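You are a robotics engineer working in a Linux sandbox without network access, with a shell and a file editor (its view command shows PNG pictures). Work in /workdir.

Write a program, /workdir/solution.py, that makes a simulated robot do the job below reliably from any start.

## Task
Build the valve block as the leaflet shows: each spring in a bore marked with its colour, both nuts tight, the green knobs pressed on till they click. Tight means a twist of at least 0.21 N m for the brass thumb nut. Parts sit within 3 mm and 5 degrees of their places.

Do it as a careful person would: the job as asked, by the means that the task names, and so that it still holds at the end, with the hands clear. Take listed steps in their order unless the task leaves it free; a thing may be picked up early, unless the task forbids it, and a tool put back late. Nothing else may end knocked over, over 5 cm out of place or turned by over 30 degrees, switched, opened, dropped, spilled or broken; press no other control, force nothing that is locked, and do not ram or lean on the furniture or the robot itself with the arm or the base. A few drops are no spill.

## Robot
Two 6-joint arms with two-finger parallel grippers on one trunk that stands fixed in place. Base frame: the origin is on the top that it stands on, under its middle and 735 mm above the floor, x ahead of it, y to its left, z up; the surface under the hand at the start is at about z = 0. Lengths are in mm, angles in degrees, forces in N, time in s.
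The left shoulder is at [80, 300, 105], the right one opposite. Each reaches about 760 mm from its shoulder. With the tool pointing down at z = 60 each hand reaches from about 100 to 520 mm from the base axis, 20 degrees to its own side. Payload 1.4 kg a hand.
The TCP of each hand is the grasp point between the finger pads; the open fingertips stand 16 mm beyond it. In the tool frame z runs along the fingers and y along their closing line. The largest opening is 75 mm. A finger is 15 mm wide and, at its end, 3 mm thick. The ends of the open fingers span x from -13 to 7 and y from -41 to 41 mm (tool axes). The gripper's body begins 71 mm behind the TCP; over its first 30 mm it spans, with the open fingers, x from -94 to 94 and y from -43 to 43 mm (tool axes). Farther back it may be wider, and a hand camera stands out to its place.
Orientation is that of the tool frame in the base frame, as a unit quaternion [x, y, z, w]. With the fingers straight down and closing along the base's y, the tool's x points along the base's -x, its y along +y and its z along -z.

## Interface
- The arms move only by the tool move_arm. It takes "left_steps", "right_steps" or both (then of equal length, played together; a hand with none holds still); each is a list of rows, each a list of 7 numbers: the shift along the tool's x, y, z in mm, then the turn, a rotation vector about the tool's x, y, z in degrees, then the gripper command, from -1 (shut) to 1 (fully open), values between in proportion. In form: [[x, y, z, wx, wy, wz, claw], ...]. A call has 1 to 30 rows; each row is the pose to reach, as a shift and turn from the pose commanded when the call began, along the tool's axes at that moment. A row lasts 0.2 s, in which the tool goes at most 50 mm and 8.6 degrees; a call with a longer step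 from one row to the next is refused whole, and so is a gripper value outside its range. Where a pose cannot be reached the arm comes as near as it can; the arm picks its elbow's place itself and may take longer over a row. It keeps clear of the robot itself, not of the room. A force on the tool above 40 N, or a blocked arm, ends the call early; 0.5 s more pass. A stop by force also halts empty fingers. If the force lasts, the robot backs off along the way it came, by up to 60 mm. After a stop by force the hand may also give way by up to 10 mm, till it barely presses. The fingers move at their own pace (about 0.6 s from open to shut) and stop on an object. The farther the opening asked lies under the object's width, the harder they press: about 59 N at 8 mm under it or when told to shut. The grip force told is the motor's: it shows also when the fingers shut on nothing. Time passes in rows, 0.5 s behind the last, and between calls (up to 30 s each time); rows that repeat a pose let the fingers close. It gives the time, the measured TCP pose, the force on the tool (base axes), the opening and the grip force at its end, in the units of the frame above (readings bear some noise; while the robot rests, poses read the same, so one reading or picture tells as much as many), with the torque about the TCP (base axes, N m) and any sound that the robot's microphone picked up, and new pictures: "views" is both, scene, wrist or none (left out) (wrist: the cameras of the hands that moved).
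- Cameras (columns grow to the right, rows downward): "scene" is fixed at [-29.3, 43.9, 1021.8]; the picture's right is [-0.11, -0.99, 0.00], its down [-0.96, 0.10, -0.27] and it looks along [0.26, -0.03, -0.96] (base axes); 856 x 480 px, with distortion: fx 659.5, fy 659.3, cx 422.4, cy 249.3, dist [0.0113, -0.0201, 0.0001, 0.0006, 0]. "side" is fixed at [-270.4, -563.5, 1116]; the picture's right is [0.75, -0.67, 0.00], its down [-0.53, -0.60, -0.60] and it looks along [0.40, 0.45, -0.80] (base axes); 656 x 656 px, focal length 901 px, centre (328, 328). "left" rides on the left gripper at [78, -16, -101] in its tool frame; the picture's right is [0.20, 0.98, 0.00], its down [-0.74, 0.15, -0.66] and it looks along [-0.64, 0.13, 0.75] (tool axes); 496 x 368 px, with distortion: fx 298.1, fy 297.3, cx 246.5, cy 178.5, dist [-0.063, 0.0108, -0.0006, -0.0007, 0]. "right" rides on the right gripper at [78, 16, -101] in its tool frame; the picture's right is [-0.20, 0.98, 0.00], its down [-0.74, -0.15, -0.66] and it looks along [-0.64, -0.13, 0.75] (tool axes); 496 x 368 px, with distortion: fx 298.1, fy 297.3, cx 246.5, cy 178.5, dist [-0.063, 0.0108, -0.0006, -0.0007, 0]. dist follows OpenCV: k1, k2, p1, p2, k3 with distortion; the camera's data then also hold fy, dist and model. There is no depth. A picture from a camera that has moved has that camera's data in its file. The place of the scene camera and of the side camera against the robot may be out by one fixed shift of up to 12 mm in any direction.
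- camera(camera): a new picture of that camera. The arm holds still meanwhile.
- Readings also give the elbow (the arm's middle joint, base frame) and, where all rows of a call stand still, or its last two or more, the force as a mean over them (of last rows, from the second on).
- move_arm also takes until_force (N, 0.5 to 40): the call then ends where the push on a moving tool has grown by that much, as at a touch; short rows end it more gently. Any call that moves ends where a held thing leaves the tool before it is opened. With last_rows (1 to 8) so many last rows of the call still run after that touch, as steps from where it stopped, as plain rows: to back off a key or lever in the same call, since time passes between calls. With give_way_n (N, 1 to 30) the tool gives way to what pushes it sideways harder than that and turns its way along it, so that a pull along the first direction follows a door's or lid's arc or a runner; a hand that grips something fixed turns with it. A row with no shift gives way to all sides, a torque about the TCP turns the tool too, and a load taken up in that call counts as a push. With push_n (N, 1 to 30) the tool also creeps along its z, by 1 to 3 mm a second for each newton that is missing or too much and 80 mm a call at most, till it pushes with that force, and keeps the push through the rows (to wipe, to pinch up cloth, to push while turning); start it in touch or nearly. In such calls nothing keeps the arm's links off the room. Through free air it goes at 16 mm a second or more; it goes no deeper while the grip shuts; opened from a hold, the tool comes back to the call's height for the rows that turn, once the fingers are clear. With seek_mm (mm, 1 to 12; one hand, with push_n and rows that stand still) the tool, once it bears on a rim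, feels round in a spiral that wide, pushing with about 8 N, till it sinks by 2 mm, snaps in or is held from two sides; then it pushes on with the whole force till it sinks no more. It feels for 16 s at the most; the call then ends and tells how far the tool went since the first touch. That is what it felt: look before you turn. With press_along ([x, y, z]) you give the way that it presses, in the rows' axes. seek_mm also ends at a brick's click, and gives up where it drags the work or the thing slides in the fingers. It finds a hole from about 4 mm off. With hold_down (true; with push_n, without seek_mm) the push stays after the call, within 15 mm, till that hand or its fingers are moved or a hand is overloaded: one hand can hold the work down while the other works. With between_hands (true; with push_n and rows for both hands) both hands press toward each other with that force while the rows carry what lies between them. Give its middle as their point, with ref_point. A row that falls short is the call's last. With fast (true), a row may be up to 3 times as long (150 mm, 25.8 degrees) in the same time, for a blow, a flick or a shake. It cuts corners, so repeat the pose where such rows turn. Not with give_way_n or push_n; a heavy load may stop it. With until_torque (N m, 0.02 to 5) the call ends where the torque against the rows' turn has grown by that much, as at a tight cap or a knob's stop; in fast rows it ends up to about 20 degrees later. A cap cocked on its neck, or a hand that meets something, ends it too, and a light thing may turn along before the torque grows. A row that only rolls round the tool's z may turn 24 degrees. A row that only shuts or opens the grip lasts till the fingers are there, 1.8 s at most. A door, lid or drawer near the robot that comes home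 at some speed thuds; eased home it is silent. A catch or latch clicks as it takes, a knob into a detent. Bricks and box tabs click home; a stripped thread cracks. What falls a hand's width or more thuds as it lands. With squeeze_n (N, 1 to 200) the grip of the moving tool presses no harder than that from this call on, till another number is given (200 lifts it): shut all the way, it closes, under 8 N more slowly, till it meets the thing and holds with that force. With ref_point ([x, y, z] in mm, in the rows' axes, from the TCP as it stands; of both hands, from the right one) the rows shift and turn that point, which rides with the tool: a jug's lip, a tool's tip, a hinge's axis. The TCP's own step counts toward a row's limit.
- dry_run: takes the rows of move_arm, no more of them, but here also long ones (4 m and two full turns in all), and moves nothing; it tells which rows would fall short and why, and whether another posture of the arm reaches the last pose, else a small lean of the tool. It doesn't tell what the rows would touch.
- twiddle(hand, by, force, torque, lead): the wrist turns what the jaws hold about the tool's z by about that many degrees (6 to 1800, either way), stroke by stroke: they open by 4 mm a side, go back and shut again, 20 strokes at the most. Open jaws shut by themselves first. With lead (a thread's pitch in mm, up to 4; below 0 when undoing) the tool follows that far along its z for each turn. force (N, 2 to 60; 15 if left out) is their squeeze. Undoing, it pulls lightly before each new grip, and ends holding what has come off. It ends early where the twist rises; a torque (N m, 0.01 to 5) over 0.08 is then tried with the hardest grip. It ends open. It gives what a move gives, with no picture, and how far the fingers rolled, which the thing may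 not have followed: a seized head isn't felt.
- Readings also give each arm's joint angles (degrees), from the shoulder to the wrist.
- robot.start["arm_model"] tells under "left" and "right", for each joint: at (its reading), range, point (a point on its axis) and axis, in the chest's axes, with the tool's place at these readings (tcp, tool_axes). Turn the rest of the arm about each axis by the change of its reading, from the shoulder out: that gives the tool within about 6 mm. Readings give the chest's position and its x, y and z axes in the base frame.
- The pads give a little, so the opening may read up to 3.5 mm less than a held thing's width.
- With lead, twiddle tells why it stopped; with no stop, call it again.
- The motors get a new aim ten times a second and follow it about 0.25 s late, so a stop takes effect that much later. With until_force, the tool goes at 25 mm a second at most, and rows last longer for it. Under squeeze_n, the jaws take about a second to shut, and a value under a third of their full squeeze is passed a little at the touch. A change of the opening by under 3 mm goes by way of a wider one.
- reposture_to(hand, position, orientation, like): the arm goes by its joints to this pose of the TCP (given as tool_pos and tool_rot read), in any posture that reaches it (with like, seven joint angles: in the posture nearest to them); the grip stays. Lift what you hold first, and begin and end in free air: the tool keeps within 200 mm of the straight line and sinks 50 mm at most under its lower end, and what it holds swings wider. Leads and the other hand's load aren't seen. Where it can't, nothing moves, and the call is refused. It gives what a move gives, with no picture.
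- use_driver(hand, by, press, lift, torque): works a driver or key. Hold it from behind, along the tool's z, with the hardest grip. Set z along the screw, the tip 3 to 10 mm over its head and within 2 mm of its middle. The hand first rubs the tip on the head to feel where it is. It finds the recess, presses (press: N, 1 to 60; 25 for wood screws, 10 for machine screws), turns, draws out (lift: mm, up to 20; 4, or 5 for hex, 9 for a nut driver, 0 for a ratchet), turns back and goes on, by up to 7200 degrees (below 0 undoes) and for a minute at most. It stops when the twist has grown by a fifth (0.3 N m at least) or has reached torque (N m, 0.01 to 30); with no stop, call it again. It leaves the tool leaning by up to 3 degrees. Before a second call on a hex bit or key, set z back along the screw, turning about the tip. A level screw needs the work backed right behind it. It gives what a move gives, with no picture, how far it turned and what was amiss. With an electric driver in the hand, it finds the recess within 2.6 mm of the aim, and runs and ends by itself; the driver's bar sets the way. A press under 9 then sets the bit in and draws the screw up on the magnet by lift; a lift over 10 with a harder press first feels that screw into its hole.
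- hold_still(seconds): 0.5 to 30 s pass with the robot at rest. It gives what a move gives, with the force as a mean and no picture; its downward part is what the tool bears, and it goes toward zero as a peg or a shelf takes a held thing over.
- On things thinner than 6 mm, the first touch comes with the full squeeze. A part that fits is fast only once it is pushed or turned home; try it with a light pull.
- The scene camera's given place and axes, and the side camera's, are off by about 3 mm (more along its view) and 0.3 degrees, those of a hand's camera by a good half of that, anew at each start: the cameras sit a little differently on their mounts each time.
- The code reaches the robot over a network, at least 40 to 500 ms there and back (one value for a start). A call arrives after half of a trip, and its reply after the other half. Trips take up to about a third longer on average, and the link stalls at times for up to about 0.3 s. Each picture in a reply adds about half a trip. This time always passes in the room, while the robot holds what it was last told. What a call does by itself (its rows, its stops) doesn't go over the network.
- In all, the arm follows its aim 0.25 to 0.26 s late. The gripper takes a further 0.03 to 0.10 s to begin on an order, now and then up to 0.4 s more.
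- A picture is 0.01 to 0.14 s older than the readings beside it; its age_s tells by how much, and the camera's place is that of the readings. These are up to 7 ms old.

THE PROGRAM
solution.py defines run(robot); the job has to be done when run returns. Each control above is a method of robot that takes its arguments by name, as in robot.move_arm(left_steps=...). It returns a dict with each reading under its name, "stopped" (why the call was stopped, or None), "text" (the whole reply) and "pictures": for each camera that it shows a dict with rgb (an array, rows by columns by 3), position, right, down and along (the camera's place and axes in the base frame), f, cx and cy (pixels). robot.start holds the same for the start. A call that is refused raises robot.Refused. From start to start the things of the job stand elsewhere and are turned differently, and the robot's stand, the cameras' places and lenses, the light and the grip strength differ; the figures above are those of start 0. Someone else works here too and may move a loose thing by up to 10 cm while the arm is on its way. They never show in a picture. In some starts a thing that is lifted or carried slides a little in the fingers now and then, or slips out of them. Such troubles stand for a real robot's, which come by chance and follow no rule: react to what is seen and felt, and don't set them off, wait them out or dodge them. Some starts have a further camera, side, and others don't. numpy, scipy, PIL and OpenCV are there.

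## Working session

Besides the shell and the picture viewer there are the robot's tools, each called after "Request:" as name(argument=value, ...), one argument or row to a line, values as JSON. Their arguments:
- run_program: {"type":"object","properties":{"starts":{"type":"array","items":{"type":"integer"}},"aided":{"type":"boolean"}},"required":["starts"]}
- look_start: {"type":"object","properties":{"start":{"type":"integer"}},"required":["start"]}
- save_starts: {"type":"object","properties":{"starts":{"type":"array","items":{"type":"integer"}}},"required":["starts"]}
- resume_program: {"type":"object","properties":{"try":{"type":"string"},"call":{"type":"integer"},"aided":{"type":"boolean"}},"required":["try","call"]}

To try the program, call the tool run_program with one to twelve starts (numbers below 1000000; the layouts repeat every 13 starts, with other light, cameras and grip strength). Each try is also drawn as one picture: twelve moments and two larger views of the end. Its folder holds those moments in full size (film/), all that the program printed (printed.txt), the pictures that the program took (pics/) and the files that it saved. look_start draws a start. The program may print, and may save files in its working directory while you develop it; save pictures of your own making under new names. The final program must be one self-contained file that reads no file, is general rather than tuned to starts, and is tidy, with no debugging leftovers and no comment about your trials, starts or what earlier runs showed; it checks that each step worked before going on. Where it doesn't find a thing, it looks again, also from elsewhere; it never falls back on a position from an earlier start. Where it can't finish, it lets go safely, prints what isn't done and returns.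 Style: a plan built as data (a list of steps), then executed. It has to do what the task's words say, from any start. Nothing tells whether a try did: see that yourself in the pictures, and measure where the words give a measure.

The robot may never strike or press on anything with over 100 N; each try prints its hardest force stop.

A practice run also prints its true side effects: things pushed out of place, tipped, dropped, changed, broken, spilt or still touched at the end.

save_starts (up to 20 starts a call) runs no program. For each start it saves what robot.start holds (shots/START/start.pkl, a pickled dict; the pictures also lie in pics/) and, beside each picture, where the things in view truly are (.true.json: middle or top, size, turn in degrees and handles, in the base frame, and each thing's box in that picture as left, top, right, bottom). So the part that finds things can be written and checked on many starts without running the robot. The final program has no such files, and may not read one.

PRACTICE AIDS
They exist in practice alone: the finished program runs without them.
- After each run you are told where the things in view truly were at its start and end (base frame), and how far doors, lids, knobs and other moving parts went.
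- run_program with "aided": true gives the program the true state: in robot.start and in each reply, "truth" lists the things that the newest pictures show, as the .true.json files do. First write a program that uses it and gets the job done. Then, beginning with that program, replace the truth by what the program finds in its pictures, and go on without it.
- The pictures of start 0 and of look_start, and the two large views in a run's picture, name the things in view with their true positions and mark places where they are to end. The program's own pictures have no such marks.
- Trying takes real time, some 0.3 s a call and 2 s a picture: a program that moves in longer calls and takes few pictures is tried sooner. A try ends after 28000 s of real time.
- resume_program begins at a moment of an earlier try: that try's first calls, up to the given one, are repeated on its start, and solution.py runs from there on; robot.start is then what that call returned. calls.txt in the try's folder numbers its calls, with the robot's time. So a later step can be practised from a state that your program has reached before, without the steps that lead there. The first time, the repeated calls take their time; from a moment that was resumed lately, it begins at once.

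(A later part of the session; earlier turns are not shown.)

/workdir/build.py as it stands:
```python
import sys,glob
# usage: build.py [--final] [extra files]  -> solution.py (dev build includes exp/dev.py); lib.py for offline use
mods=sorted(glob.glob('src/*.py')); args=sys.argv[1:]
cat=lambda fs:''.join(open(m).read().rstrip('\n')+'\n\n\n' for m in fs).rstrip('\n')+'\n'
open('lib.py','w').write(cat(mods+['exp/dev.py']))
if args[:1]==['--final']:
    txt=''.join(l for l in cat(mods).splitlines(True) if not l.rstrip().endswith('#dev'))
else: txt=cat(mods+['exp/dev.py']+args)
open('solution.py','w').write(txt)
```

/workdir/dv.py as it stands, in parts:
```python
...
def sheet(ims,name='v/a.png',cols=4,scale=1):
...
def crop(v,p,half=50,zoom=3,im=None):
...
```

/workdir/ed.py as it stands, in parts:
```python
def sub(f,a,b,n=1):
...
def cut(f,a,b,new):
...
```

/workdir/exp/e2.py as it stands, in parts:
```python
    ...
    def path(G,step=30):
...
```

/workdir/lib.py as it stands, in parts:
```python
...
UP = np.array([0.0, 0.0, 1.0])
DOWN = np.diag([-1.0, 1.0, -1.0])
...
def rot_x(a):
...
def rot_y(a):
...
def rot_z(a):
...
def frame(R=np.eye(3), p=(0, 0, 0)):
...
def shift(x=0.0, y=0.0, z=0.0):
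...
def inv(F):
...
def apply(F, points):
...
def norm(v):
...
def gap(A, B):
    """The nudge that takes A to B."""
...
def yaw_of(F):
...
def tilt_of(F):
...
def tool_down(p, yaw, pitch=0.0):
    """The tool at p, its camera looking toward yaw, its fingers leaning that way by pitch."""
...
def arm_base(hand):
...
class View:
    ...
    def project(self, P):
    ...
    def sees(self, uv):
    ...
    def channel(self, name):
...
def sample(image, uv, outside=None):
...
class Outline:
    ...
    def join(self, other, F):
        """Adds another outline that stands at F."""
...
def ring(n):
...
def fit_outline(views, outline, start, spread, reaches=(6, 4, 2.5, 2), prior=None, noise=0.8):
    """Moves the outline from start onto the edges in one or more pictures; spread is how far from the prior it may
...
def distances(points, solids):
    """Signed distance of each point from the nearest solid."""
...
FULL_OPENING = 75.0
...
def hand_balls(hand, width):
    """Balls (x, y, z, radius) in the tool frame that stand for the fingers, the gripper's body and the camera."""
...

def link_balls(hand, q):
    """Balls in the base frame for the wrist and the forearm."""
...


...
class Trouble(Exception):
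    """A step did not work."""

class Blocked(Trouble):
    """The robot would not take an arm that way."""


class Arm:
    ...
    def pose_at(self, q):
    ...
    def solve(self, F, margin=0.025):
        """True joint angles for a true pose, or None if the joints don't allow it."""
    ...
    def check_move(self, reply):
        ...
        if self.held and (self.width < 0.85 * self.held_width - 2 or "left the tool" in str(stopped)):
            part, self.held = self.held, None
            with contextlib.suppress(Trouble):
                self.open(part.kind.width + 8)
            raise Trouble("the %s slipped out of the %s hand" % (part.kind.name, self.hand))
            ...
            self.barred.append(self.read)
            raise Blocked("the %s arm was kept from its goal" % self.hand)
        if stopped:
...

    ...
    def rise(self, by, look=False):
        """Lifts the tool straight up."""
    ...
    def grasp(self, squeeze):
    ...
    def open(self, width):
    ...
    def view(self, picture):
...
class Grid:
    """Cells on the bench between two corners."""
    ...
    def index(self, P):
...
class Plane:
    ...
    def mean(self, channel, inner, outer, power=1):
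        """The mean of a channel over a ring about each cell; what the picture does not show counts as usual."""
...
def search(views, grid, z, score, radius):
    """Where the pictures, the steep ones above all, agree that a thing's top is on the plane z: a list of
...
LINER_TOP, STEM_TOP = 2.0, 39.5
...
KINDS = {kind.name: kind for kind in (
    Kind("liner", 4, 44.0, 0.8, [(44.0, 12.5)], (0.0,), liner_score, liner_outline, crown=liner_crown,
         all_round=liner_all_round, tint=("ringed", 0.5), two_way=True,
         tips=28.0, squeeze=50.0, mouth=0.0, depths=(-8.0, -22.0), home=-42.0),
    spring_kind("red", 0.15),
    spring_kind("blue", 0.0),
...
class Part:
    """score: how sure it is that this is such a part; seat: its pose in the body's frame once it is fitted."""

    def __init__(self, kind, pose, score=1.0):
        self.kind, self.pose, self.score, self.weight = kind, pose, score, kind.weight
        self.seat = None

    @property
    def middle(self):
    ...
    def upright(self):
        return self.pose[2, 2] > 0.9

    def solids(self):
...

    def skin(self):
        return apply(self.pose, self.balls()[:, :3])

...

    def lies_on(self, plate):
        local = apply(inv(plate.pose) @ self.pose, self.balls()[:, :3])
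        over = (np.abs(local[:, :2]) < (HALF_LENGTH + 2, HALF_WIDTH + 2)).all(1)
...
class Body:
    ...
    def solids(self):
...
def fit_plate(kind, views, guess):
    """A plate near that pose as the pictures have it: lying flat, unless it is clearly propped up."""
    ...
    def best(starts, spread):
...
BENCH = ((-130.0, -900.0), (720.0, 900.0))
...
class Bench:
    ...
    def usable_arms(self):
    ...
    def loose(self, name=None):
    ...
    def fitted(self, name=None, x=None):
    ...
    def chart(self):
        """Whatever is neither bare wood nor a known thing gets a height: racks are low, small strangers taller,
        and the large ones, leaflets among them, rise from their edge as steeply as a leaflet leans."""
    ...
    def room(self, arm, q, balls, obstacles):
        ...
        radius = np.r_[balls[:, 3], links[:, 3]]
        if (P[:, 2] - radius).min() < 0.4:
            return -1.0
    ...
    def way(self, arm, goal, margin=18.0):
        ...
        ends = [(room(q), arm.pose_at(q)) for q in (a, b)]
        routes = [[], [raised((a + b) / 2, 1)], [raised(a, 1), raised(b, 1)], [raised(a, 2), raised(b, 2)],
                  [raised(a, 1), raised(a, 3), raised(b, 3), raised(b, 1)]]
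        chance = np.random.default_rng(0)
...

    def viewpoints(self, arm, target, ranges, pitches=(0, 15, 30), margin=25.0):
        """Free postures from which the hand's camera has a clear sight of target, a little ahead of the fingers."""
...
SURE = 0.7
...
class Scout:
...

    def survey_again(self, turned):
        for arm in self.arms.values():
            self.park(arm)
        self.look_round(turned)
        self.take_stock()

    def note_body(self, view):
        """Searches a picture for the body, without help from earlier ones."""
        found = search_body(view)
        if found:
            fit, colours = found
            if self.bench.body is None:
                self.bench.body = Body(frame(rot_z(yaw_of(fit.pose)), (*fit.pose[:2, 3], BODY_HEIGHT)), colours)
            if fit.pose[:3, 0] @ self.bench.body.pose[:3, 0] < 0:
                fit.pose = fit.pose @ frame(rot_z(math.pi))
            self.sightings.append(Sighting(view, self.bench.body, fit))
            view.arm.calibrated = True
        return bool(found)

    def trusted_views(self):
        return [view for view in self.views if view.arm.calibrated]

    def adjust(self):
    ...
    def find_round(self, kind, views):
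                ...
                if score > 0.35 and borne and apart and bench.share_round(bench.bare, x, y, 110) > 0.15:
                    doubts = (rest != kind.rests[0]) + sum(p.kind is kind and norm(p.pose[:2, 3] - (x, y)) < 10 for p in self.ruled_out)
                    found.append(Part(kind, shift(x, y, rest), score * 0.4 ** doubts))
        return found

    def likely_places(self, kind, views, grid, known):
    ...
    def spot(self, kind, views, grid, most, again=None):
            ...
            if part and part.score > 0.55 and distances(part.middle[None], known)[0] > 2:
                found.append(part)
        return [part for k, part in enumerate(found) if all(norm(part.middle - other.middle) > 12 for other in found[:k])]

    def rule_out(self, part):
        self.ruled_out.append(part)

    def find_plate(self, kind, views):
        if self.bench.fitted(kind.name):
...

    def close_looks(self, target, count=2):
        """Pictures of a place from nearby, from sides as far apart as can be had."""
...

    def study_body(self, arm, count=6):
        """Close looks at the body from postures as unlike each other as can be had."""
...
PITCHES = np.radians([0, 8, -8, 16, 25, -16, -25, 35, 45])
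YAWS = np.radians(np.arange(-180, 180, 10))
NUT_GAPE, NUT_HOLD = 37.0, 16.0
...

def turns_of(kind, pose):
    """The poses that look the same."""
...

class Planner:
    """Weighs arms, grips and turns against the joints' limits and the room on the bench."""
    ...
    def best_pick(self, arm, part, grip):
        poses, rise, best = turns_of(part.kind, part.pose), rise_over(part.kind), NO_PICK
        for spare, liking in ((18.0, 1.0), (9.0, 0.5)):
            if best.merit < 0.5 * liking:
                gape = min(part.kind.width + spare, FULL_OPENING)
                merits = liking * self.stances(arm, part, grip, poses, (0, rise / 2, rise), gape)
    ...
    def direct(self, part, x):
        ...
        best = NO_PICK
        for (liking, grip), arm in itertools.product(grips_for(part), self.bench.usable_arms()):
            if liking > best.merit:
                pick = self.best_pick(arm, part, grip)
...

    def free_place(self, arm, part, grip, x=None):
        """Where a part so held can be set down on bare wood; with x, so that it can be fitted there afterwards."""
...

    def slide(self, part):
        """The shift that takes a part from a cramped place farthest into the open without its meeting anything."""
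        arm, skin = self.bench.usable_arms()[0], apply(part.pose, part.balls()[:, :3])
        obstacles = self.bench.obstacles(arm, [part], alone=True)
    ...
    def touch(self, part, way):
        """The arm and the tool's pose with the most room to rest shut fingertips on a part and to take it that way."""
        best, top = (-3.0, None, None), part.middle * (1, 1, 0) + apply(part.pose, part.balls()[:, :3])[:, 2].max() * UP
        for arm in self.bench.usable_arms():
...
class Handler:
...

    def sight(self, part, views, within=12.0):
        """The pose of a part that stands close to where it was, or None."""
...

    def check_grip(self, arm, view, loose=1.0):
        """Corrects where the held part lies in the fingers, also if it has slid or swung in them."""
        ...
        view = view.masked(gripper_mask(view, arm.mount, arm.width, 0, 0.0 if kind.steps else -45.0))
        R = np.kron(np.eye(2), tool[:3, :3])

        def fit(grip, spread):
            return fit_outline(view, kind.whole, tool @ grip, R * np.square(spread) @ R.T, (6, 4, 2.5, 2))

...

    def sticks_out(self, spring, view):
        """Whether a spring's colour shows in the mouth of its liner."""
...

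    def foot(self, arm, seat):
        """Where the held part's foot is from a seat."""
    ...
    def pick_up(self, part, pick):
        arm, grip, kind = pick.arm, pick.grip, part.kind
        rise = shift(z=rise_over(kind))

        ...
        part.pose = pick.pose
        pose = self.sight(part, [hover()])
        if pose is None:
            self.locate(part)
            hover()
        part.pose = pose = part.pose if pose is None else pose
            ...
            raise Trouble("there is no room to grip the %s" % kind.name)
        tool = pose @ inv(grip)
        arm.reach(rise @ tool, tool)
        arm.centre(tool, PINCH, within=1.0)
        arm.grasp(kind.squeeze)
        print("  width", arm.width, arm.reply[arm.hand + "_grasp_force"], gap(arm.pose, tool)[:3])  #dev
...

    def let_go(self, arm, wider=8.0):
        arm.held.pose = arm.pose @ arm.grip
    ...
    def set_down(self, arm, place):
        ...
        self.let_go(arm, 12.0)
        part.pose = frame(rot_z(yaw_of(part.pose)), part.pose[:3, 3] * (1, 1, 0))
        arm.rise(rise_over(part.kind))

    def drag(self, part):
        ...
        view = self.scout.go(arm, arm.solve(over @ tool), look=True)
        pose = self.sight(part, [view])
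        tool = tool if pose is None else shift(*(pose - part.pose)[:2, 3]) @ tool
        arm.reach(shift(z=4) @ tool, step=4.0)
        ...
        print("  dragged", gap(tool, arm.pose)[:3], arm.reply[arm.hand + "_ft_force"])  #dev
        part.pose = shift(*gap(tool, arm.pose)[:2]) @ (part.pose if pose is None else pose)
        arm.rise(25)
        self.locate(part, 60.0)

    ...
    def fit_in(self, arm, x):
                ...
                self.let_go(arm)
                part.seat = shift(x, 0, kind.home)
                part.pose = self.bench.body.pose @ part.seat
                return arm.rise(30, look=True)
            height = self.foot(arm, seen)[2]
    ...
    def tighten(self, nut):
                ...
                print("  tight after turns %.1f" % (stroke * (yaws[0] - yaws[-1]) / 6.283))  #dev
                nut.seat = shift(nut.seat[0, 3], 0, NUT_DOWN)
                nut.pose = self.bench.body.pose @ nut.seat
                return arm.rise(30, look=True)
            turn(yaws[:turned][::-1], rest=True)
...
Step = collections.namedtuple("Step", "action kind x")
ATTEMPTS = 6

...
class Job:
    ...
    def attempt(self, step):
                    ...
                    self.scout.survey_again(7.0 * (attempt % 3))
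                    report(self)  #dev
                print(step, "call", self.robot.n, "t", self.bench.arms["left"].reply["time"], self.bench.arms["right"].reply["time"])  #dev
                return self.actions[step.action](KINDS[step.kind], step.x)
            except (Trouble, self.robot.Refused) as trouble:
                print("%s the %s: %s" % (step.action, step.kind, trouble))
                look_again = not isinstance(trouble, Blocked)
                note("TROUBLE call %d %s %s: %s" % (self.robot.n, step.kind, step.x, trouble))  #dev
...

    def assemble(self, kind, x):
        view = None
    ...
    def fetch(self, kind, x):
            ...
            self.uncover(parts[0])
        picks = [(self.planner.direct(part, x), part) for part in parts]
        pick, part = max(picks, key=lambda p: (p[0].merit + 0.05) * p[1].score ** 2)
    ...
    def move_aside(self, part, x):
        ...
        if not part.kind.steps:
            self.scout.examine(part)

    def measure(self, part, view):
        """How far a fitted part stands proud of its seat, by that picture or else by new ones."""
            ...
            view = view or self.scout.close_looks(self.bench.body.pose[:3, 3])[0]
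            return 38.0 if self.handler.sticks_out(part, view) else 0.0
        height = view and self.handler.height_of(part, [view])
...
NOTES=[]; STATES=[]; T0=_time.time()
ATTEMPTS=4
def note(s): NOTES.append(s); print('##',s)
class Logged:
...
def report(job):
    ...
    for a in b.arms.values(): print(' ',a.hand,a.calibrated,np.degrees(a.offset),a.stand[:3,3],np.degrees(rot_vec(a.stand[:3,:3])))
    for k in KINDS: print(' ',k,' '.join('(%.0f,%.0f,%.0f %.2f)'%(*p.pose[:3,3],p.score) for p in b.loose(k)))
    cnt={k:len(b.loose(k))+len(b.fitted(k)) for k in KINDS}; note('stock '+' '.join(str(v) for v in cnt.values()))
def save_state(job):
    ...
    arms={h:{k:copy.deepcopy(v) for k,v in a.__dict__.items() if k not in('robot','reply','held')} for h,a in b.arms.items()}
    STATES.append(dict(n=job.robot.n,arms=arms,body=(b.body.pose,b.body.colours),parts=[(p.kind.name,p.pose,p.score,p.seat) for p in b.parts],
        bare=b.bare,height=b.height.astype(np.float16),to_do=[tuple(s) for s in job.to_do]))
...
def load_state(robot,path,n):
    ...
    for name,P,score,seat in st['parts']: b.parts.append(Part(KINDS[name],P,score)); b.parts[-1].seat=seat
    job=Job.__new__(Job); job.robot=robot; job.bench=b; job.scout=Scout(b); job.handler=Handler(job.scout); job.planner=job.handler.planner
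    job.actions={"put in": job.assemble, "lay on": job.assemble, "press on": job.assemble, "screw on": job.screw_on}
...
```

```bash
cd /workdir && cat t19.py && echo ------- && cat t21.py && echo ------ && cat exp/e21.py && echo ----- && cat ed.py && sed -n 1,60p dv.py
```

```text
from dv import *
import sys
def dropped(s):
    p='v/drop%d.pkl'%s; d='runs/025_start%d'%s
    job=load_state(None,d+'/states.pkl',999); D=pickle.load(open(d+'/drop.pkl','rb'))
    L=load(d); arms,V=views_of(L[:1]+L[D['n0']+1:])
    for v in V: v.n+=D['n0']; v.arm=job.bench.arms[v.arm.hand]; replace_view(v)
    job.scout.views=[v for v in V if v.n<=D['n1']]
    D['close']=[(t,[v for v in V if a<v.n<=b]) for a,b,t in D['tags']]
    return job,D
if __name__=='__main__':
    ims=[]
    for s in (53,57,58,59,63):
        job,D=dropped(s)
        for t,W in D['close']:
            p=np.array(t['centre'],float); S=sorted([v for v in job.scout.views if v.sees(v.project(p))],key=lambda v:norm(v.pose[:3,3]-p))
            ims+=[label(crop(v,p,45,2),'%d %s'%(s,t['name'].split()[-1])) for v in W+S[:1]]
        print(s,[(p.kind.name,p.pose[:2,3],round(p.score,2)) for p in job.bench.parts if p.kind.name in('nut','knob')])
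    sheet(ims,cols=9)
-------
from t19 import *
import time
for s in map(int,sys.argv[1:]):
    job,D=dropped(s); sc=job.scout; b=job.bench; sc.take_stock(); print('=====',s)
    for k in KINDS.values():
        if k.steps and sum(p.score>SURE for p in b.loose(k.name))<k.count:
            t=time.process_time(); f=sc.spot(k,sc.trusted_views(),Grid(*BENCH,3.),10); b.parts+=f; print(k.name,len(f),'cpu %.0f'%(time.process_time()-t))
    for t,W in D['close']:
        c=np.array(t['centre']); name=t['name'].split()[-1]; ps=[p for p in b.parts if p.kind.name.endswith(name) and norm(p.middle-c)<15]
        print('TRUE',name,t['centre'],t['yaw'],t['tilt'],len(ps))
        if ps:
            p=max(ps,key=lambda p:p.score); sc.spot(p.kind,W,Grid(c[:2]-45,c[:2]+45,2.),1,p)
    A=sc.views+[v for t,W in D['close'] for v in W]
    for p in b.loose('nut')+b.loose('knob'):
        if p.score>SURE:
            W=sorted([v for v in A if v.sees(v.project(p.middle))],key=lambda v:norm(v.pose[:3,3]-p.middle))[:3]
            f=fit_round(p.kind,W,p.middle,[p.pose]); 0 and print('  att',p.kind.name,p.middle[:2],round(f.score,2),np.round(f.pose[2,2],1),end=';')
    print()
------
def run(robot):
    robot=Logged(robot); job=Job(robot); b=job.bench; sc=job.scout; H=job.handler
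    sc.survey(); report(job); job.to_do=make_plan(b.body.colours); save_state(job)
    rng=np.random.default_rng(int(abs(robot.start['left_tool_pos'][0]*977+robot.start['right_tool_pos'][1]*131+robot.start['left_tool_pos'][2]*7717)))
    for name in ['liner',['red spring','blue spring'][rng.integers(2)],'spool','knob','nut','liner']:
        try:
            kind=KINDS[name]; x=BORES[rng.integers(4)]
            parts=[p for p in sorted(b.loose(name),key=lambda p:-p.score)[:2]]
            pick,part=max([(job.planner.direct(p,x),p) for p in parts],key=lambda p:p[0].merit)
            if pick.merit<0.05: continue
            H.pick_up(part,pick); arm=pick.arm
            merit,seat=job.planner.best_seat(arm,part,arm.grip,x)
            q=arm.solve(b.body.pose@seat@shift(z=max(kind.mouth+14,50))@inv(arm.grip))
            if np.abs(b.other(arm).q-posture(b.other(arm),*PARKED))[:3].max()>.35: sc.park(b.other(arm))
            path=b.way(arm,q); k=max(2,int(len(path)*rng.uniform(.2,.85)))
            aims=arm.aims(path,0.); arm.play(aims[:k]); at=(arm.pose@arm.grip)[:3,3]
            if name in('knob','nut') or rng.uniform()<.3:
                for s in rng.permutation([1,-1]):
                    g=arm.q+np.radians([0,-4,-3,0,s*rng.uniform(40,65),0])
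                    if joint_margin(g-arm.offset)>.03 and b.room(arm,g,arm.balls(),b.obstacles(arm))>12 and arm.pose_at(g)[2,3]>70:
                        arm.follow(arm.sweep(g)); aims=[arm.command]*(k+1); break
            b.parts.remove(part); arm.held=None; arm.opening=part.kind.width+10
            note('drop %s at %s call %d'%(name,(arm.pose@arm.grip)[:3,3],robot.n))
            try: arm.play(aims[k:k+4] or [arm.command])
            except Trouble as e: note(str(e))
            arm.rise(60)
        except (Trouble,robot.Refused) as e: note('TROUBLE %s %s'%(name,e))
    for arm in b.arms.values(): sc.park(arm)
    n0=robot.n; sc.look_round(0.); n1=robot.n; seen={}
    for name,kw,r in dv_load('log.pkl')[n0:]:
        for t in r.get('truth',[]): seen[(t['name'],)+tuple(np.round(np.array(t.get('centre',(0,0,0)))/4))]=t
    odd=[t for t in seen.values() if t.get('tilt',0)>25 and t['name'].split()[-1] in('liner','spring','spool','knob','nut')]
    sc.take_stock(); save_state(job); tags=[]
    for t in odd:
        note('odd %s %s tilt %s'%(t['name'],t['centre'],t['tilt']))
        try: a=robot.n; sc.close_looks(np.array(t['centre'],float)); tags.append((a,robot.n,t))
        except Trouble as e: note(str(e))
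    pickle.dump(dict(n0=n0,n1=n1,truth=list(seen.values()),tags=tags),open('drop.pkl','wb'))
    job.stand_clear(); save_state(job); print('\n'.join(NOTES[-30:]))
def dv_load(p):
    out=[]
    with open(p,'rb') as f:
        while True:
            try: n,kw,r=pickle.load(f); r.pop('pictures',None); out.append((n,kw,r))
            except EOFError: return out
-----
def sub(f,a,b,n=1):
    import glob
    f=glob.glob('src/%s*.py'%f)[0] if len(f)==1 else f
    s=open(f).read(); assert a in s,(f,a); open(f,'w').write(s.replace(a,b,n))
def cut(f,a,b,new):
    import glob
    f=glob.glob('src/%s*.py'%f)[0] if len(f)==1 else f
    s=open(f).read(); i=s.index(a); j=s.index(b,i) if b else len(s); open(f,'w').write(s[:i]+new+s[j:])
from lib import *
import pickle,glob,os
from scipy.optimize import least_squares
np.set_printoptions(precision=2,suppress=True,linewidth=170)
def load(d,most=10**6):
    if isinstance(d,int): d=glob.glob(f'runs/{d:03d}_*')[0]
    out=[]
    with open(d+'/log.pkl','rb') as f:
        while len(out)<most:
            try: out.append(pickle.load(f))
            except Exception: break
    return out
class Fake:
    def __init__(s,start): s.start=start
def views_of(L):
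    arms={h:Arm(Fake(L[0][2]),h) for h in HANDS}; V=[]
    for n,(name,kw,r) in enumerate(L):
        if 'left_tool_pos' in r:
            for a in arms.values(): a.take_readings(r)
        for h in HANDS:
            if n and h in r.get('pictures',{}):
                v=arms[h].view(r['pictures'][h]); v.n=n; v.width=arms[h].width; V.append(v)
    return arms,V
def sheet(ims,name='v/a.png',cols=4,scale=1):
    ims=[np.clip(i,0,255).astype(np.uint8) for i in ims]; ims=[cv2.cvtColor(i,cv2.COLOR_GRAY2RGB) if i.ndim==2 else i for i in ims]
    ims+=[ims[0]*0]*(-len(ims)%cols)
    W=np.vstack([np.hstack(ims[i:i+cols]) for i in range(0,len(ims),cols)])
    if scale!=1: W=cv2.resize(W,None,fx=scale,fy=scale,interpolation=cv2.INTER_AREA if scale<1 else cv2.INTER_CUBIC)
    cv2.imwrite(name,W[...,::-1])
def label(im,t,at=(4,14),c=(255,255,0)):
    im=np.ascontiguousarray(np.clip(im,0,255).astype(np.uint8)); cv2.putText(im,str(t),at,0,.5,c,1); return im
def draw_outline(image, view, outline, F, colour=(255, 255, 0), zoom=1):
    shape = outline(apply(inv(F),view.pose[:3,3])) if callable(outline) else outline
    for part in shape.parts:
        for u in view.project(apply(F, part[0])):
            if np.abs(u).max() < 3000:
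                cv2.circle(image, tuple(int(a) for a in (u + 0.5) * zoom), 1 if zoom > 1 else 0, colour, -1)
def ortho(V,x0,x1,y0,y1,z=0,res=1.0,how='median'):
    xs=np.arange(x1,x0,-res); ys=np.arange(y1,y0,-res); P=np.stack(list(np.meshgrid(xs,ys,indexing='ij'))+[np.full((len(xs),len(ys)),z)],-1)
    best=np.full(P.shape[:2],-1.); out=np.zeros(P.shape[:2]+(3,),np.float32)
    for v in V:
        uv=v.project(P); ok=v.sees(uv); sc=unit(v.pose[:3,3]-P)[...,2]*ok-(~ok)*5
        m=sc>best; out[m]=sample(v.rgb,uv[m]); best[m]=sc[m]
    return out
def replay(d,nsurvey=None):
    """calibrated scout from a log"""
    L=load(d); arms,V=views_of(L); b=Bench(arms); sc=Scout(b)
    tags=pickle.load(open(d+'/tags.pkl','rb')) if os.path.exists(d+'/tags.pkl') else []
    sc.views=[v for v in V if (not tags or v.n<tags[0][0])][:nsurvey]
    for v in sc.views: sc.note_body(v)
    sc.adjust(); sc.adjust()
    for v in V:
        replace_view(v); v.free=gripper_mask(v,v.arm.mount,v.width)
    return L,sc,V,tags
def crop(v,p,half=50,zoom=3,im=None):
    u=v.project(np.asarray(p,float)); M=np.array([[zoom,0,(half-u[0])*zoom],[0,zoom,(half-u[1])*zoom]])
    return cv2.warpAffine(v.rgb if im is None else im,M,(int(2*half*zoom),)*2,flags=cv2.INTER_CUBIC)
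def closeups():
    D=pickle.load(open('close.pkl','rb'))
    for s,k,P,v in D: v.rgb=v.rgb.astype(np.float32); v.free=v.free.astype(np.float32)
```

```bash
cd /workdir && cat > /tmp/e1.py <<'EOF'
import sys; sys.path.insert(0,'/workdir')
from ed import *
# ---- c
sub('c','''def link_balls(hand, q):''','''def clears_bench(tool, balls):
    """Whether the fingertips stay just above the bench, and the rest of the hand well above it."""
    return (apply(tool, balls[:, :3])[:, 2] - balls[:, 3] - 6 * (balls[:, 2] < -40)).min() > 0.4


def link_balls(hand, q):''')
# ---- d
sub('d','''class Blocked(Trouble):
    """The robot would not take an arm that way."""''','''class Hitch(Trouble):
    """A step has to be planned anew, but the bench is as it is known."""''')
sub('d','''            part, self.held = self.held, None
            with contextlib.suppress(Trouble):
                self.open(part.kind.width + 8)''','''            part, self.held = self.held, None
            with contextlib.suppress(Trouble):
                self.open(self.held_width + 9)''')
sub('d','raise Blocked(','raise Hitch(')
# ---- h
sub('h','''    """score: how sure it is that this is such a part; seat: its pose in the body's frame once it is fitted."""''',
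'''    """score: how sure it is that this is such a part; moved: it is no longer as it was found, and needs a close look;
    seat: its pose in the body's frame once it is fitted."""''')
sub('h','''        self.seat = None

    @property''','''        self.moved, self.seat = False, None

    @property''')
sub('h','''        return self.pose[2, 2] > 0.9
''','''        return self.pose[2, 2] > 0.9 or not self.kind.steps
''')
sub('h','''    def lies_on(self, plate):''','''    def resting(self):
        """The pose that it takes, standing or lying, when it is let go like this on the bench."""
        axis, half = self.pose[:3, 2], self.kind.height / 2
        if abs(axis[2]) > 0.7:
            return frame(rot_z(yaw_of(self.pose)), self.middle * (1, 1, 0))
        R = rot_z(math.atan2(axis[1], axis[0])) @ rot_y(math.pi / 2)
        return frame(R, self.middle * (1, 1, 0) + self.kind.radius * UP - half * R[:, 2])

    def lies_on(self, plate):''')
sub('h','''        local = apply(inv(plate.pose) @ self.pose, self.balls()[:, :3])''','''        local = apply(inv(plate.pose), self.skin())''')
# ---- i
sub('i','''        if (P[:, 2] - radius).min() < 0.4:''','''        if not clears_bench(F, balls) or (P[:, 2] - radius).min() < 0.4:''')
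sub('i','''        routes = [[], [raised((a + b) / 2, 1)], [raised(a, 1), raised(b, 1)], [raised(a, 2), raised(b, 2)],
                  [raised(a, 1), raised(a, 3), raised(b, 3), raised(b, 1)]]''','''        routes = [[]] + [vias for by in (0.3, 0.6, 1, 2) for vias in ([raised((a + b) / 2, by)], [raised(a, by), raised(b, by)])]
        routes.append([raised(a, 1), raised(a, 3), raised(b, 3), raised(b, 1)])''')
# ---- j
cut('j','    def survey_again(','    def note_body(','''    def survey_again(self, turned):
        """Looks round anew, also for parts that have fallen over."""
        bench = self.bench
        standing = [part for part in bench.loose() if not part.moved and part.upright]
        for arm in self.arms.values():
            self.park(arm)
        self.look_round(turned)
        self.take_stock()
        for kind in KINDS.values():
            if kind.steps and self.misses(kind):
                for part in self.spot(kind, self.trusted_views(), Grid(*BENCH, 3.0), 10):
                    rivals = [other for other in bench.loose() if other.kind.steps and distances(other.middle[None], part.solids())[0] < 5]
                    if all(other.score < part.score for other in rivals):
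                        bench.parts = [other for other in bench.parts if other not in rivals] + [part]
        for part in bench.loose():
            part.moved = not (part.upright and any(p.kind is part.kind and norm(p.middle - part.middle) < 6 for p in standing))
        bench.chart()

    def misses(self, kind):
        return sum(part.kind is kind and part.score > SURE for part in self.bench.parts) < kind.count

''')
sub('j','''                    doubts = (rest != kind.rests[0]) + sum(p.kind is kind and norm(p.pose[:2, 3] - (x, y)) < 10 for p in self.ruled_out)
                    found.append(Part(kind, shift(x, y, rest), score * 0.4 ** doubts))
        return found
''','''                    found.append(self.doubted(Part(kind, shift(x, y, rest), score * (1.0 if rest == kind.rests[0] else 0.4))))
        return found

    def doubted(self, part):
        """The part, less sure for each close look that has found none there."""
        part.score *= 0.4 ** sum(other.kind is part.kind and norm((other.middle - part.middle)[:2]) < 12 for other in self.ruled_out)
        return part
''')
sub('j','''                found.append(part)
        return [part for k''','''                found.append(self.doubted(part))
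        return [part for k''')
cut('j','    def rule_out(','    def find_plate(','')
cut('j','    def close_looks(','    def study_body(','''    def close_looks(self, target, count=2, pitches=(0, 15, 30)):
        """Pictures of a place from nearby, from sides as far apart as can be had."""
        arms = sorted(self.bench.usable_arms(), key=lambda arm: norm(arm_base(arm.hand) - target))
        for arm, reach in itertools.product(arms, (220, 300)):
            arm.opening = 2.0
            choice = self.bench.viewpoints(arm, target, (reach,), pitches)
            if choice:
                eyes = np.array([(arm.pose_at(q) @ arm.mount)[:3, 3] for q in choice])
                chosen = [int(np.argmax(np.linalg.norm(eyes - eyes.mean(0), axis=1)))]
                while len(chosen) < count:
                    chosen.append(int(np.argmax(np.linalg.norm(eyes[:, None] - eyes[chosen], axis=2).min(1))))
                return [self.go(arm, choice[k], look=True) for k in chosen]
        raise Trouble("no hand can look at that place")

    def examine(self, part, within=20.0):
        """Finds how a part lies from close by."""
        kind, at = part.kind, part.middle[:2]
        if kind.steps:
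            found = self.spot(kind, self.close_looks(part.middle, 3), Grid(at - within - 50, at + within + 50, 2.0), 4, part)
        else:
            fit = fit_plate(kind, self.close_looks(part.middle), part.pose)
            found = [Part(kind, fit.pose, fit.share)] * (fit.share > 0.45)
        found = [other for other in found if norm(other.middle[:2] - at) < within]
        print("  examine", kind.name, part.middle, [(round(p.score, 2), p.middle, p.pose[:3, 2], round(np.degrees(yaw_of(p.pose)))) for p in found], "call", self.arms["left"].robot.n)  #dev
        if not found:
            self.ruled_out.append(part)
            raise Trouble("the %s is not where it was" % kind.name)
        part.pose, part.moved = max(found, key=lambda other: other.score - norm(other.middle[:2] - at) / 300).pose, False

''')
sub('i','def viewpoints(self, arm, target, ranges, pitches=(0, 15, 30), margin=25.0):','def viewpoints(self, arm, target, ranges, pitches, margin=25.0):')
# ---- k
sub('k','''YAWS = np.radians(np.arange(-180, 180, 10))''','''SLANTS = np.radians(np.arange(-36, 51, 6))
YAWS = np.radians(np.arange(-180, 180, 10))''')
cut('k','def turns_of(','class Planner','''def grips_overturned(part):
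    """Ways to hold a round part that isn't upright, across it or by its ends, each liked as it lets the part be set down."""
    kind, axis, grips = part.kind, part.pose[:3, 2], []
    yaws = YAWS[::2] if tilt_of(part.pose) < 0.15 else math.atan2(axis[1], axis[0]) + np.arange(4) * math.pi / 2
    for yaw, pitch in itertools.product(yaws, SLANTS):
        R, along = tool_down((0, 0, 0), yaw, pitch)[:3, :3], min(kind.tips + 5, kind.height - 6)
        if abs(R[:, 1] @ axis) > 0.98:
            along = kind.height / 2
        elif abs(R[:, 1] @ axis) > 0.15:
            continue
        elif kind.two_way and R[:, 2] @ axis > 0:
            along = kind.height - along
        pinch = apply(part.pose, (0, 0, along))
        pinch[2] = max(pinch[2] - 10, part.skin()[:, 2].min() + 2) + ((PINCH - TIP_CORNERS) @ R[2]).max()
        grip = inv(frame(R, pinch - R @ PINCH)) @ part.pose
        grips += [(liking * (1 - 0.15 * abs(pitch)), grip) for liking, _ in attitudes(part, grip)[:1]]
    return grips


def attitudes(part, grip):
    """Poses about the origin in which a part so held can be let go on the bench, standing or else lying, each with how
    well it is liked; the best liked first."""
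    kind, skin, balls = part.kind, part.balls()[:, :3], hand_balls("left", FULL_OPENING)
    turns, steady = [] if kind.steps else [(1.0, rot_x(-roll_of(grip)))], math.atan2(2 * kind.radius, kind.height)
    for pitch in np.radians(np.arange(-60, 61, 2)) if kind.steps else ():
        R = rot_y(-pitch) @ DOWN @ grip[:3, :3]
        up = np.clip(abs(R[2, 2]) if kind.two_way else R[2, 2], -1, 1)
        for liking, lean, topple in ((1.0, math.acos(up), steady), (0.25, abs(math.asin(up)), math.pi / 2 - steady)):
            if lean < min(0.45 * topple, 0.3):
                turns.append((liking * (1 - lean / topple) * (1 - 0.3 * abs(pitch)), R))
    found = []
    for liking, R in sorted(turns, key=lambda turn: -turn[0]):
        pose = frame(R, (*(-R[:2, 2] * kind.height / 2), -(skin @ R[2]).min()))
        if (not kind.steps or clears_bench(pose @ inv(grip), balls)) and all(norm(gap(pose, other)[3:]) > 0.1 for _, other in found):
            found.append((liking, pose))
    return found[:3]


def turns_of(kind, pose):
    """The poses that look the same."""
    return [pose @ frame(rot_z(a)) for a in (YAWS if kind.steps else (0.0, math.pi))]


def width_in(kind, grip):
    """How wide a part is between the fingers."""
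    return kind.height if abs(grip[1, 2]) > 0.7 else kind.width


def rise_over(part):
    """How far above its grip the hand waits and looks."""
    kind = part.kind
    return max(kind.height - kind.tips + 14.0 if part.upright else 2 * kind.radius + 12.0, 24.0)


''')
sub('k','''        poses, rise, best = turns_of(part.kind, part.pose), rise_over(part.kind), NO_PICK''',
'''        poses, rise, best = turns_of(part.kind, part.pose) if part.upright else [part.pose], rise_over(part), NO_PICK''')
sub('k','gape = min(part.kind.width + spare, FULL_OPENING)','gape = min(width_in(part.kind, grip) + spare, FULL_OPENING)')
sub('k','''itertools.product(grips_for(part), self.bench.usable_arms()):
            if liking > best.merit:''','''itertools.product(grips_for(part) if part.upright else (), self.bench.usable_arms()):
            if liking > best.merit:''')
cut('k','    def free_place(','    def slide(','''    def picks(self, part):
        """The ways to pick a part up for setting it down elsewhere, the best first."""
        roll = 0.0 if part.kind.steps else math.asin(part.pose[2, 1])
        rolls = (0.0,) if abs(roll) < 0.08 else (0.0, roll / 2, -roll / 2, roll, -roll)
        grips = grips_for(part, rolls) if part.upright else grips_overturned(part)
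        picks = [(liking, self.best_pick(arm, part, grip)) for liking, grip in grips for arm in self.bench.usable_arms()]
        return sorted((pick._replace(merit=liking * pick.merit) for liking, pick in picks if pick.merit), key=lambda pick: -pick.merit)

    def handy(self, part, pose, x):
        """Whether a part let go at that pose can be fitted at x, or if it lies, be stood upright."""
        part = Part(part.kind, Part(part.kind, pose).resting())
        return self.direct(part, x).merit > 0.25 if part.upright else any(pick.merit > 0.35 for pick in self.picks(part))

    def free_place(self, arm, part, grip, x=None):
        """Where a part so held can be set down on bare wood; with x, so that it is handy for fitting there."""
        for (_, attitude), place in itertools.product(attitudes(part, grip), self.bench.free_places(part)):
            poses = [pose @ attitude for pose in turns_of(part.kind, place)]
            merits = self.stances(arm, part, grip, poses, (4, 20, 35), min(width_in(part.kind, grip) + 12, FULL_OPENING))
            if merits.max() > 0.4 and (x is None or self.handy(part, poses[merits.argmax()], x)):
                return poses[merits.argmax()]
        return None

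    def relay(self, part, x):
        """How to pick a part up, and where to set it down, so that it is handy for fitting at x."""
        for pick in self.picks(part)[:4]:
            place = self.free_place(pick.arm, part, pick.grip, x)
            if place is not None:
                return pick, place
        return None

''')
sub('k','''self.bench.usable_arms()[0], apply(part.pose, part.balls()[:, :3])''','''self.bench.usable_arms()[0], part.skin()''')
sub('k','''apply(part.pose, part.balls()[:, :3])[:, 2].max() * UP''','''part.skin()[:, 2].max() * UP''')
# ---- l
cut('l','    def sight(','    def check_grip(','''    def sight(self, part, view):
        """The pose of a part that is close to where it was, or None."""
        kind, at, outline = part.kind, part.pose[:2, 3], part.kind.outline if part.upright else part.kind.all_round
        if kind.steps and part.upright:
            hits = search([view], Grid(at - 40, at + 40, 1.0), part.pose[2, 3] + kind.height, kind.look, kind.radius)
            starts = [part.pose] + [frame(part.pose[:3, :3], (x, y, part.pose[2, 3])) for _, x, y in hits if norm((x, y) - at) < 12]
            spread = (5, 5, 0.6, 0.005, 0.005, 0.001)
        elif kind.steps:
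            starts, spread = [part.pose], (3, 3, 0.4, 0.002, 0.002, 0.03)
        else:
            starts = [part.pose @ shift(x, y) for x in (0, -5, 5) for y in (0, -5, 5)]
            spread = (6, 6, 1, 0.01, 0.01, 0.05)
        fit = max((fit_outline(view, outline, start, spread, (7, 4, 2.5, 2)) for start in starts), key=lambda f: f.count)
        print("  sight", kind.name, round(fit.share, 2), fit.count, gap(part.pose, fit.pose)[:3], np.degrees(gap(part.pose, fit.pose)[3:]))  #dev
        return fit.pose if fit.share > 0.45 and fit.count >= 18 else None

    def find_again(self, part):
        """Finds a part that doesn't show where it was meant to be gripped; gives its pose, turned as before."""
        before = Part(part.kind, part.pose)
        self.scout.examine(part)
        if part.upright != before.upright or abs(part.pose[:3, 2] @ before.pose[:3, 2]) < 0.99:
            raise Hitch("the %s lies otherwise than it seemed" % part.kind.name)
        return shift(*part.middle - before.middle) @ before.pose if part.kind.steps else part.pose

''')
sub('l','''        R = np.kron(np.eye(2), tool[:3, :3])

        def fit(grip, spread):
            return fit_outline(view, kind.whole, tool @ grip,''','''        outline, R = kind.whole if arm.held.upright else kind.all_round, np.kron(np.eye(2), tool[:3, :3])

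        def fit(grip, spread):
            return fit_outline(view, outline, tool @ grip,''')
sub('l','rise = shift(z=rise_over(kind))','rise = shift(z=rise_over(part))')
cut('l','        pose = self.sight(part, [hover()])','        tool = pose @ inv(grip)','''        pose = self.sight(part, hover())
        if pose is None:
            part.pose = pose = self.find_again(part)
            hover()
        part.pose = pose
        if norm((pose - pick.pose)[:2, 3]) > 4 and not self.planner.stances(arm, part, grip, [pose], (1.5, rise[2, 3]), pick.gape)[0]:
            raise Hitch("there is no room to grip the %s" % kind.name)
''')
cut('l','        arm.grasp(kind.squeeze)','    def let_go(','''        part.moved = True
        arm.grasp(kind.squeeze)
        print("  width", arm.width, arm.reply[arm.hand + "_grasp_force"], gap(arm.pose, tool)[:3])  #dev
        if abs(arm.width - width_in(kind, grip) + 1) > 3.5:
            arm.open(pick.gape)
            raise Trouble("the fingers missed the %s" % kind.name)
        actual, part.score = inv(arm.pose) @ pose, 1.0
        arm.held, arm.grip = part, frame(rot_y(gap(grip, actual)[4]) @ grip[:3, :3], (actual[0, 3], grip[1, 3], actual[2, 3]))
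        self.check_grip(arm, arm.rise(25, look=True), 1.0 if kind.steps else 1 + 20 * abs(roll_of(grip)))

''')
sub('l','''        part.pose = frame(rot_z(yaw_of(part.pose)), part.pose[:3, 3] * (1, 1, 0))
        arm.rise(rise_over(part.kind))''','''        part.pose = part.resting()
        arm.rise(rise_over(part))''')
sub('l','''        self.locate(part)
        way = self.planner.slide(part)''','''        self.scout.examine(part)
        way = self.planner.slide(part)''')
sub('l','''        pose = self.sight(part, [view])
        tool = tool if''','''        pose = self.sight(part, view)
        tool = tool if''')
sub('l','''        part.pose = shift(*gap(tool, arm.pose)[:2]) @ (part.pose if pose is None else pose)
        arm.rise(25)
        self.locate(part, 60.0)''','''        part.pose, part.moved = shift(*gap(tool, arm.pose)[:2]) @ (part.pose if pose is None else pose), True
        arm.rise(25)
        self.scout.examine(part, 60.0)''')
cut('l','    def sticks_out(','    def foot(','''    def spring_shows(self, spring, view, height, radius):
        """The share of a disc over its seat, at that height above the body's top, that has a spring's colour."""
        disc = self.body_in(view) @ shift(spring.seat[0, 3], 0, height)
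        uv = view.project(apply(disc, np.vstack([ring(12) * radius * share for share in (1 / 3, 2 / 3, 1)])))
        print("  spring shows", height, np.sort(sample(view.channel(spring.kind.tint[0]), uv))[::4])  #dev
        return float((sample(view.channel(spring.kind.tint[0]), uv) > 0.15).mean())

    def is_seated(self, part):
        """Whether a part that is missing has fallen into its seat."""
        top = apply(part.pose, (0, 0, part.kind.height))
        if part.kind.name.endswith("spring"):
            return self.spring_shows(part, self.scout.close_looks(top + 26 * UP, 1, (-28, -22))[0], -24.0, 6.0) > 0.15
        return self.height_of(part, self.scout.close_looks(top)) is not None

''')
# ---- m
sub('m','ATTEMPTS = 6','ATTEMPTS = 8')
sub('m','look_again = not isinstance(trouble, Blocked)','look_again = not isinstance(trouble, Hitch)')
sub('m','''                    report(self)  #dev
                print(step''','''                    report(self)  #dev
                    self.check_seat(KINDS[step.kind], step.x)
                print(step''')
sub('m','''    def assemble(self, kind, x):''','''    def check_seat(self, kind, x):
        """Takes a missing part for fitted if it shows in its seat."""
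        if kind.steps and self.scout.misses(kind) and not self.bench.fitted(kind.name, x):
            part = Part(kind, None)
            part.fit(self.bench.body, x, kind.home)
            self.bench.parts += [part] * self.handler.is_seated(part)

    def assemble(self, kind, x):''')
sub('h','''    def skin(self):''','''    def fit(self, body, x, z):
        self.seat = shift(x, 0, z)
        self.pose = body.pose @ self.seat

    def skin(self):''')
sub('l','''                part.seat = shift(x, 0, kind.home)
                part.pose = self.bench.body.pose @ part.seat
''','''                part.fit(self.bench.body, x, kind.home)
''')
sub('l','''                nut.seat = shift(nut.seat[0, 3], 0, NUT_DOWN)
                nut.pose = self.bench.body.pose @ nut.seat
''','''                nut.fit(self.bench.body, nut.seat[0, 3], NUT_DOWN)
''')
cut('m','        picks = [(self.planner.direct(part, x), part)','    def measure(','''        part = max(parts, key=lambda part: (part.moved, (self.planner.direct(part, x).merit + 0.05) * part.score ** 2))
        for least_merit in (0.05, 0.02, 0.0, 0.0, 0.0):
            if part.moved:
                self.scout.examine(part)
            pick = self.planner.direct(part, x)
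            if pick.merit > least_merit:
                self.handler.pick_up(part, pick)
                pick.arm.heard = ""
                return pick.arm
            self.move_aside(part, x)
        raise Trouble("no hand can bring the %s to its place" % kind.name)

    def uncover(self, plate):
        """Looks closely at a plate, and takes the other plate off it if that lies on top."""
        self.scout.examine(plate)
        for other in self.bench.loose("cover"):
            if other is not plate and distances(other.skin(), plate.solids()).min() < 15:
                self.scout.examine(other)
                if other.lies_on(plate):
                    self.move_aside(other, 0.0)
                    self.scout.examine(other)
                    self.scout.examine(plate)

    def move_aside(self, part, x):
        """Brings a part nearer to being handy: into the open, or upright, or from its head onto its side."""
        relay = self.planner.relay(part, x)
        if relay is None:
            return self.handler.drag(part)
        pick, place = relay
        note("relay %s %s %s -> %s %s call %d" % (part.kind.name, part.middle, part.pose[:3, 2], place[:3, 3], place[:3, 2], self.robot.n))  #dev
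        self.handler.pick_up(part, pick)
        self.handler.set_down(pick.arm, place)

''')
sub('m','''            return 38.0 if self.handler.sticks_out(part, view) else 0.0''','''            return 38.0 if self.handler.spring_shows(part, view, LINER_TOP + 2, 4.5) > 0.4 else 0.0''')
sub('exp/dev.py','ATTEMPTS=4\n','')
sub('exp/dev.py',"parts=[(p.kind.name,p.pose,p.score,p.seat) for p in b.parts],","parts=[(p.kind.name,p.pose,p.score,p.seat) for p in b.parts],moved=[p.moved for p in b.parts],cork=b.cork,")
sub('exp/dev.py',"    job=Job.__new__(Job)","    b.cork=st.get('cork',np.zeros_like(b.bare))\n    for p,m in zip(b.parts,st.get('moved',())): p.moved=m\n    job=Job.__new__(Job)")
sub('exp/dev.py',"'(%.0f,%.0f,%.0f %.2f)'%(*p.pose[:3,3],p.score)","'(%.0f,%.0f,%.0f %.2f%s%s)'%(*p.pose[:3,3],p.score,' M'*p.moved,' L'*(not p.upright))")
EOF
python3 /tmp/e1.py && python3 build.py && python3 -c "import lib" && grep -n "locate\|Blocked\|rule_out\|sticks_out" src/* ; which pyflakes; python3 -m pyflakes lib.py 2>&1 | head
```

```text
python3.13: No module named pyflakeswhich: no pyflakes in (/usr/local/sbin:/usr/local/bin:/usr/sbin:/usr/bin:/sbin:/bin)
```

```bash
cd /workdir && cat > t22.py <<'EOF'
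from t19 import *
import time,io,contextlib
def again(s):
    p='v/again%d.pkl'%s
    job,D=dropped(s); sc=job.scout; b=job.bench
    first=load_state(None,'runs/025_start%d/states.pkl'%s,D['n0']-1).bench
    b.parts=first.parts
    sc.park=lambda arm:None; sc.look_round=lambda t:None
    with contextlib.redirect_stdout(io.StringIO()): sc.survey_again(0)
    return job,D
if __name__=='__main__':
  for s in map(int,sys.argv[1:]):
    t=time.process_time(); job,D=again(s); b=job.bench; P=job.planner; print('=====',s,'cpu %.0f'%(time.process_time()-t))
    for k in KINDS.values():
        top=sorted(b.loose(k.name),key=lambda p:-p.score)[:k.count]
        print(k.name,' '.join('%.2f%s'%(p.score,'M'*p.moved) for p in top))
        for p in top:
            if not p.upright:
                t=time.process_time(); r=P.relay(p,0. if k.name!='nut' else 100.)
                if r is None: print('    ',p.middle,p.pose[:3,2],'NONE %.0f s'%(time.process_time()-t)); continue
                pick,place=r; tool=pick.pose@inv(pick.grip); t2=place@inv(pick.grip)
                sp=lambda T:round(np.degrees(math.asin(-T[2,0])))
                print('    ',p.middle,p.pose[:3,2],pick.arm.hand,'merit %.2f gape %.0f pitch %d -> %d'%(pick.merit,pick.gape,sp(tool),sp(t2)),place[:3,3],place[:3,2],'%.0f s'%(time.process_time()-t))
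EOF
(python3 t22.py 53 57 58 > /tmp/o1 2>&1 & python3 t22.py 59 63 > /tmp/o2 2>&1; wait; cat /tmp/o1 /tmp/o2)
```

```text
===== 53 cpu 38
liner 0.92 0.91 0.80M 0.73M
     [93.88 50.65 12.51] [-0.1   0.99  0.  ] right merit 0.25 gape 43 pitch 0 -> 0 [193.82 -81.67  11.55] [-0.17  0.98  0.  ] 7 s
     [ 324.47 -200.36   12.59] [0.26 0.97 0.  ] left merit 0.59 gape 43 pitch 42 -> -48 [ 329.94 -100.07    0.05] [0. 0. 1.] 2 s
red spring 0.96 0.90M
blue spring 0.96 0.88
spool 0.89 0.87 0.84M 0.83
     [ 326.61 -230.04    7.54] [-0.92 -0.4   0.  ] NONE 1 s
gasket 1.00
cover 1.00
nut 0.97 0.83M
knob 0.98 0.97 0.97M 0.96
===== 57 cpu 39
liner 0.94 0.88 0.85 0.78M
     [261.86 -46.57  12.71] [ 0.72  0.69 -0.01] left merit 0.58 gape 43 pitch 42 -> -48 [ 370.1  -179.82    0.11] [-0.   -0.01  1.  ] 2 s
red spring 0.97 0.96
blue spring 0.85M 0.74
     [ 424.67 -155.43    7.  ] [ 0.91  0.41 -0.  ] right merit 0.24 gape 36 pitch 0 -> 0 [ 333.08 -208.46    6.47] [-0.34  0.94 -0.  ] 2 s
spool 0.93 0.93 0.92 0.74M
gasket 1.00
cover 1.00
nut 0.87 0.78M
knob 0.97 0.97 0.96 0.95M
===== 58 cpu 43
liner 0.90 0.82 0.73M 0.60M
     [ 357.65 -344.67   12.51] [-0.05  1.    0.  ] right merit 0.25 gape 62 pitch 0 -> 0 [204.14 -43.15  11.55] [-0.64 -0.77  0.  ] 6 s
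     [332.17  -3.59  12.5 ] [-0.72  0.7   0.  ] right merit 0.03 gape 34 pitch -18 -> -18 [186.18 -78.33  11.55] [ 0.17 -0.98  0.  ] 3 s
red spring 0.91 0.91
blue spring 0.90 0.88M
     [ 144.84 -120.09    7.  ] [0.99 0.16 0.  ] right merit 0.50 gape 32 pitch 42 -> -40 [ 190.63 -101.09   18.73] [-0.07  0.12 -0.99] 2 s
spool 0.87 0.78M 0.75 0.74
     [374.02 -81.55  14.47] [0.76 0.61 0.23] NONE 0 s
gasket 1.00
cover 1.00
nut 0.73 0.61M
     [ 441.13 -639.19   13.65] [-0.69 -0.72  0.03] right merit 0.16 gape 34 pitch 18 -> 0 [ 325.93 -133.11   13.38] [ 0.51 -0.86  0.03] 7 s
knob 0.98 0.96 0.96
===== 59 cpu 40
liner 0.97 0.91 0.79 0.65M
     [82.42 63.63 12.5 ] [ 0.95 -0.32 -0.  ] left merit 0.42 gape 43 pitch -24 -> 56 [326.18 -60.     2.01] [ 0.17 -0.    0.98] 2 s
red spring 0.94 0.92M
     [ 373.67 -128.86    7.  ] [-0.97 -0.25  0.  ] right merit 0.25 gape 32 pitch 0 -> 0 [336.89 -54.21   6.47] [-0.77 -0.64  0.  ] 3 s
blue spring 1.00 0.96
spool 0.94 0.89 0.83 0.82M
     [ 470.33 -174.24    7.5 ] [ 0.96 -0.27 -0.  ] right merit 0.20 gape 25 pitch 24 -> 24 [305.87 -80.25   6.94] [ 0.77  0.64 -0.  ] 3 s
gasket 1.00
cover 1.00
nut 0.82 0.78M
knob 0.98 0.98 0.96M 0.63
===== 63 cpu 32
liner 0.94 0.88 0.79M 0.77M
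     [335.92 132.78  12.5 ] [1. 0. 0.] left merit 0.25 gape 43 pitch 0 -> 0 [197.52 120.67  11.55] [-0.34 -0.94  0.  ] 3 s
     [317.46  57.19  12.5 ] [0.61 0.79 0.  ] left merit 0.59 gape 43 pitch 42 -> -48 [190. 140.   0.] [-0.  0.  1.] 5 s
red spring 0.94M 0.91
blue spring 0.95 0.88
spool 0.84M 0.79 0.78 0.73
     [245.38  67.87  55.5 ] [-0.75 -0.66  0.  ] NONE 1 s
gasket 1.00
cover 1.00
nut 0.95 0.82M
knob 0.98 0.97 0.97M 0.97
```

```bash
cd /workdir && cat > t23.py <<'EOF'
from t22 import *
ims=[]
for s in (53,58,63):
    job,D=again(s); b=job.bench; P=job.planner
    for p in b.loose('spool'):
        if not p.upright:
            G=grips_overturned(p); print(s,p.middle,len(G),len(P.picks(p)), 'strangers',b.from_strangers(p.middle[None]+[0,0,5]))
            S=sorted([v for v in job.scout.views if v.sees(v.project(p.middle))],key=lambda v:norm(v.pose[:3,3]-p.middle))
            W=[W for t,W in D['close'] if norm(np.array(t['centre'])-p.middle)<15]
            ims+=[crop(v,p.middle,75,2) for v in ((W[0] if W else [])+S)[:2]]
            i,j=b.grid.index(p.middle); ims.append(cv2.resize(np.clip(b.height[i-20:i+20,j-20:j+20][::-1,::-1]*4,0,255),(300,300),interpolation=0))
            best=[]
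            for l,g in G:
                for arm in b.usable_arms():
                    q=arm.solve(p.pose@inv(g),.04)
                    if q is not None: best.append((round(b.room(arm,q,hand_balls(arm.hand,width_in(p.kind,g)+9),b.obstacles(arm,[p],True)),1),round(l,2),round(np.degrees(tilt_of(p.pose@inv(g)))),width_in(p.kind,g)))
            print(sorted(best)[-4:])
sheet(ims,cols=3)
EOF
python3 t23.py
```

```text
53 [ 326.61 -230.04    7.54] 60 0 strangers [8.26]
[(-1.5, np.float64(0.23), 30, 63.0), (-1.5, np.float64(0.23), 30, 63.0), (-1.2, np.float64(0.25), 6, 63.0), (-0.5, np.float64(0.25), 0, 63.0)]
58 [374.02 -81.55  14.47] 30 0 strangers [104.39]
[(-3.2, np.float64(0.21), 24, 7.0), (-3.2, np.float64(0.21), 24, 7.0), (-2.0, np.float64(0.2), 30, 7.0), (-2.0, np.float64(0.2), 30, 7.0)]
63 [245.38  67.87  55.5 ] 60 0 strangers [137.18]
[(0.6, np.float64(0.46), 30, 7.0), (0.6, np.float64(0.63), 30, 7.0), (0.6, np.float64(0.65), 36, 7.0), (0.6, np.float64(0.65), 36, 7.0)]
```

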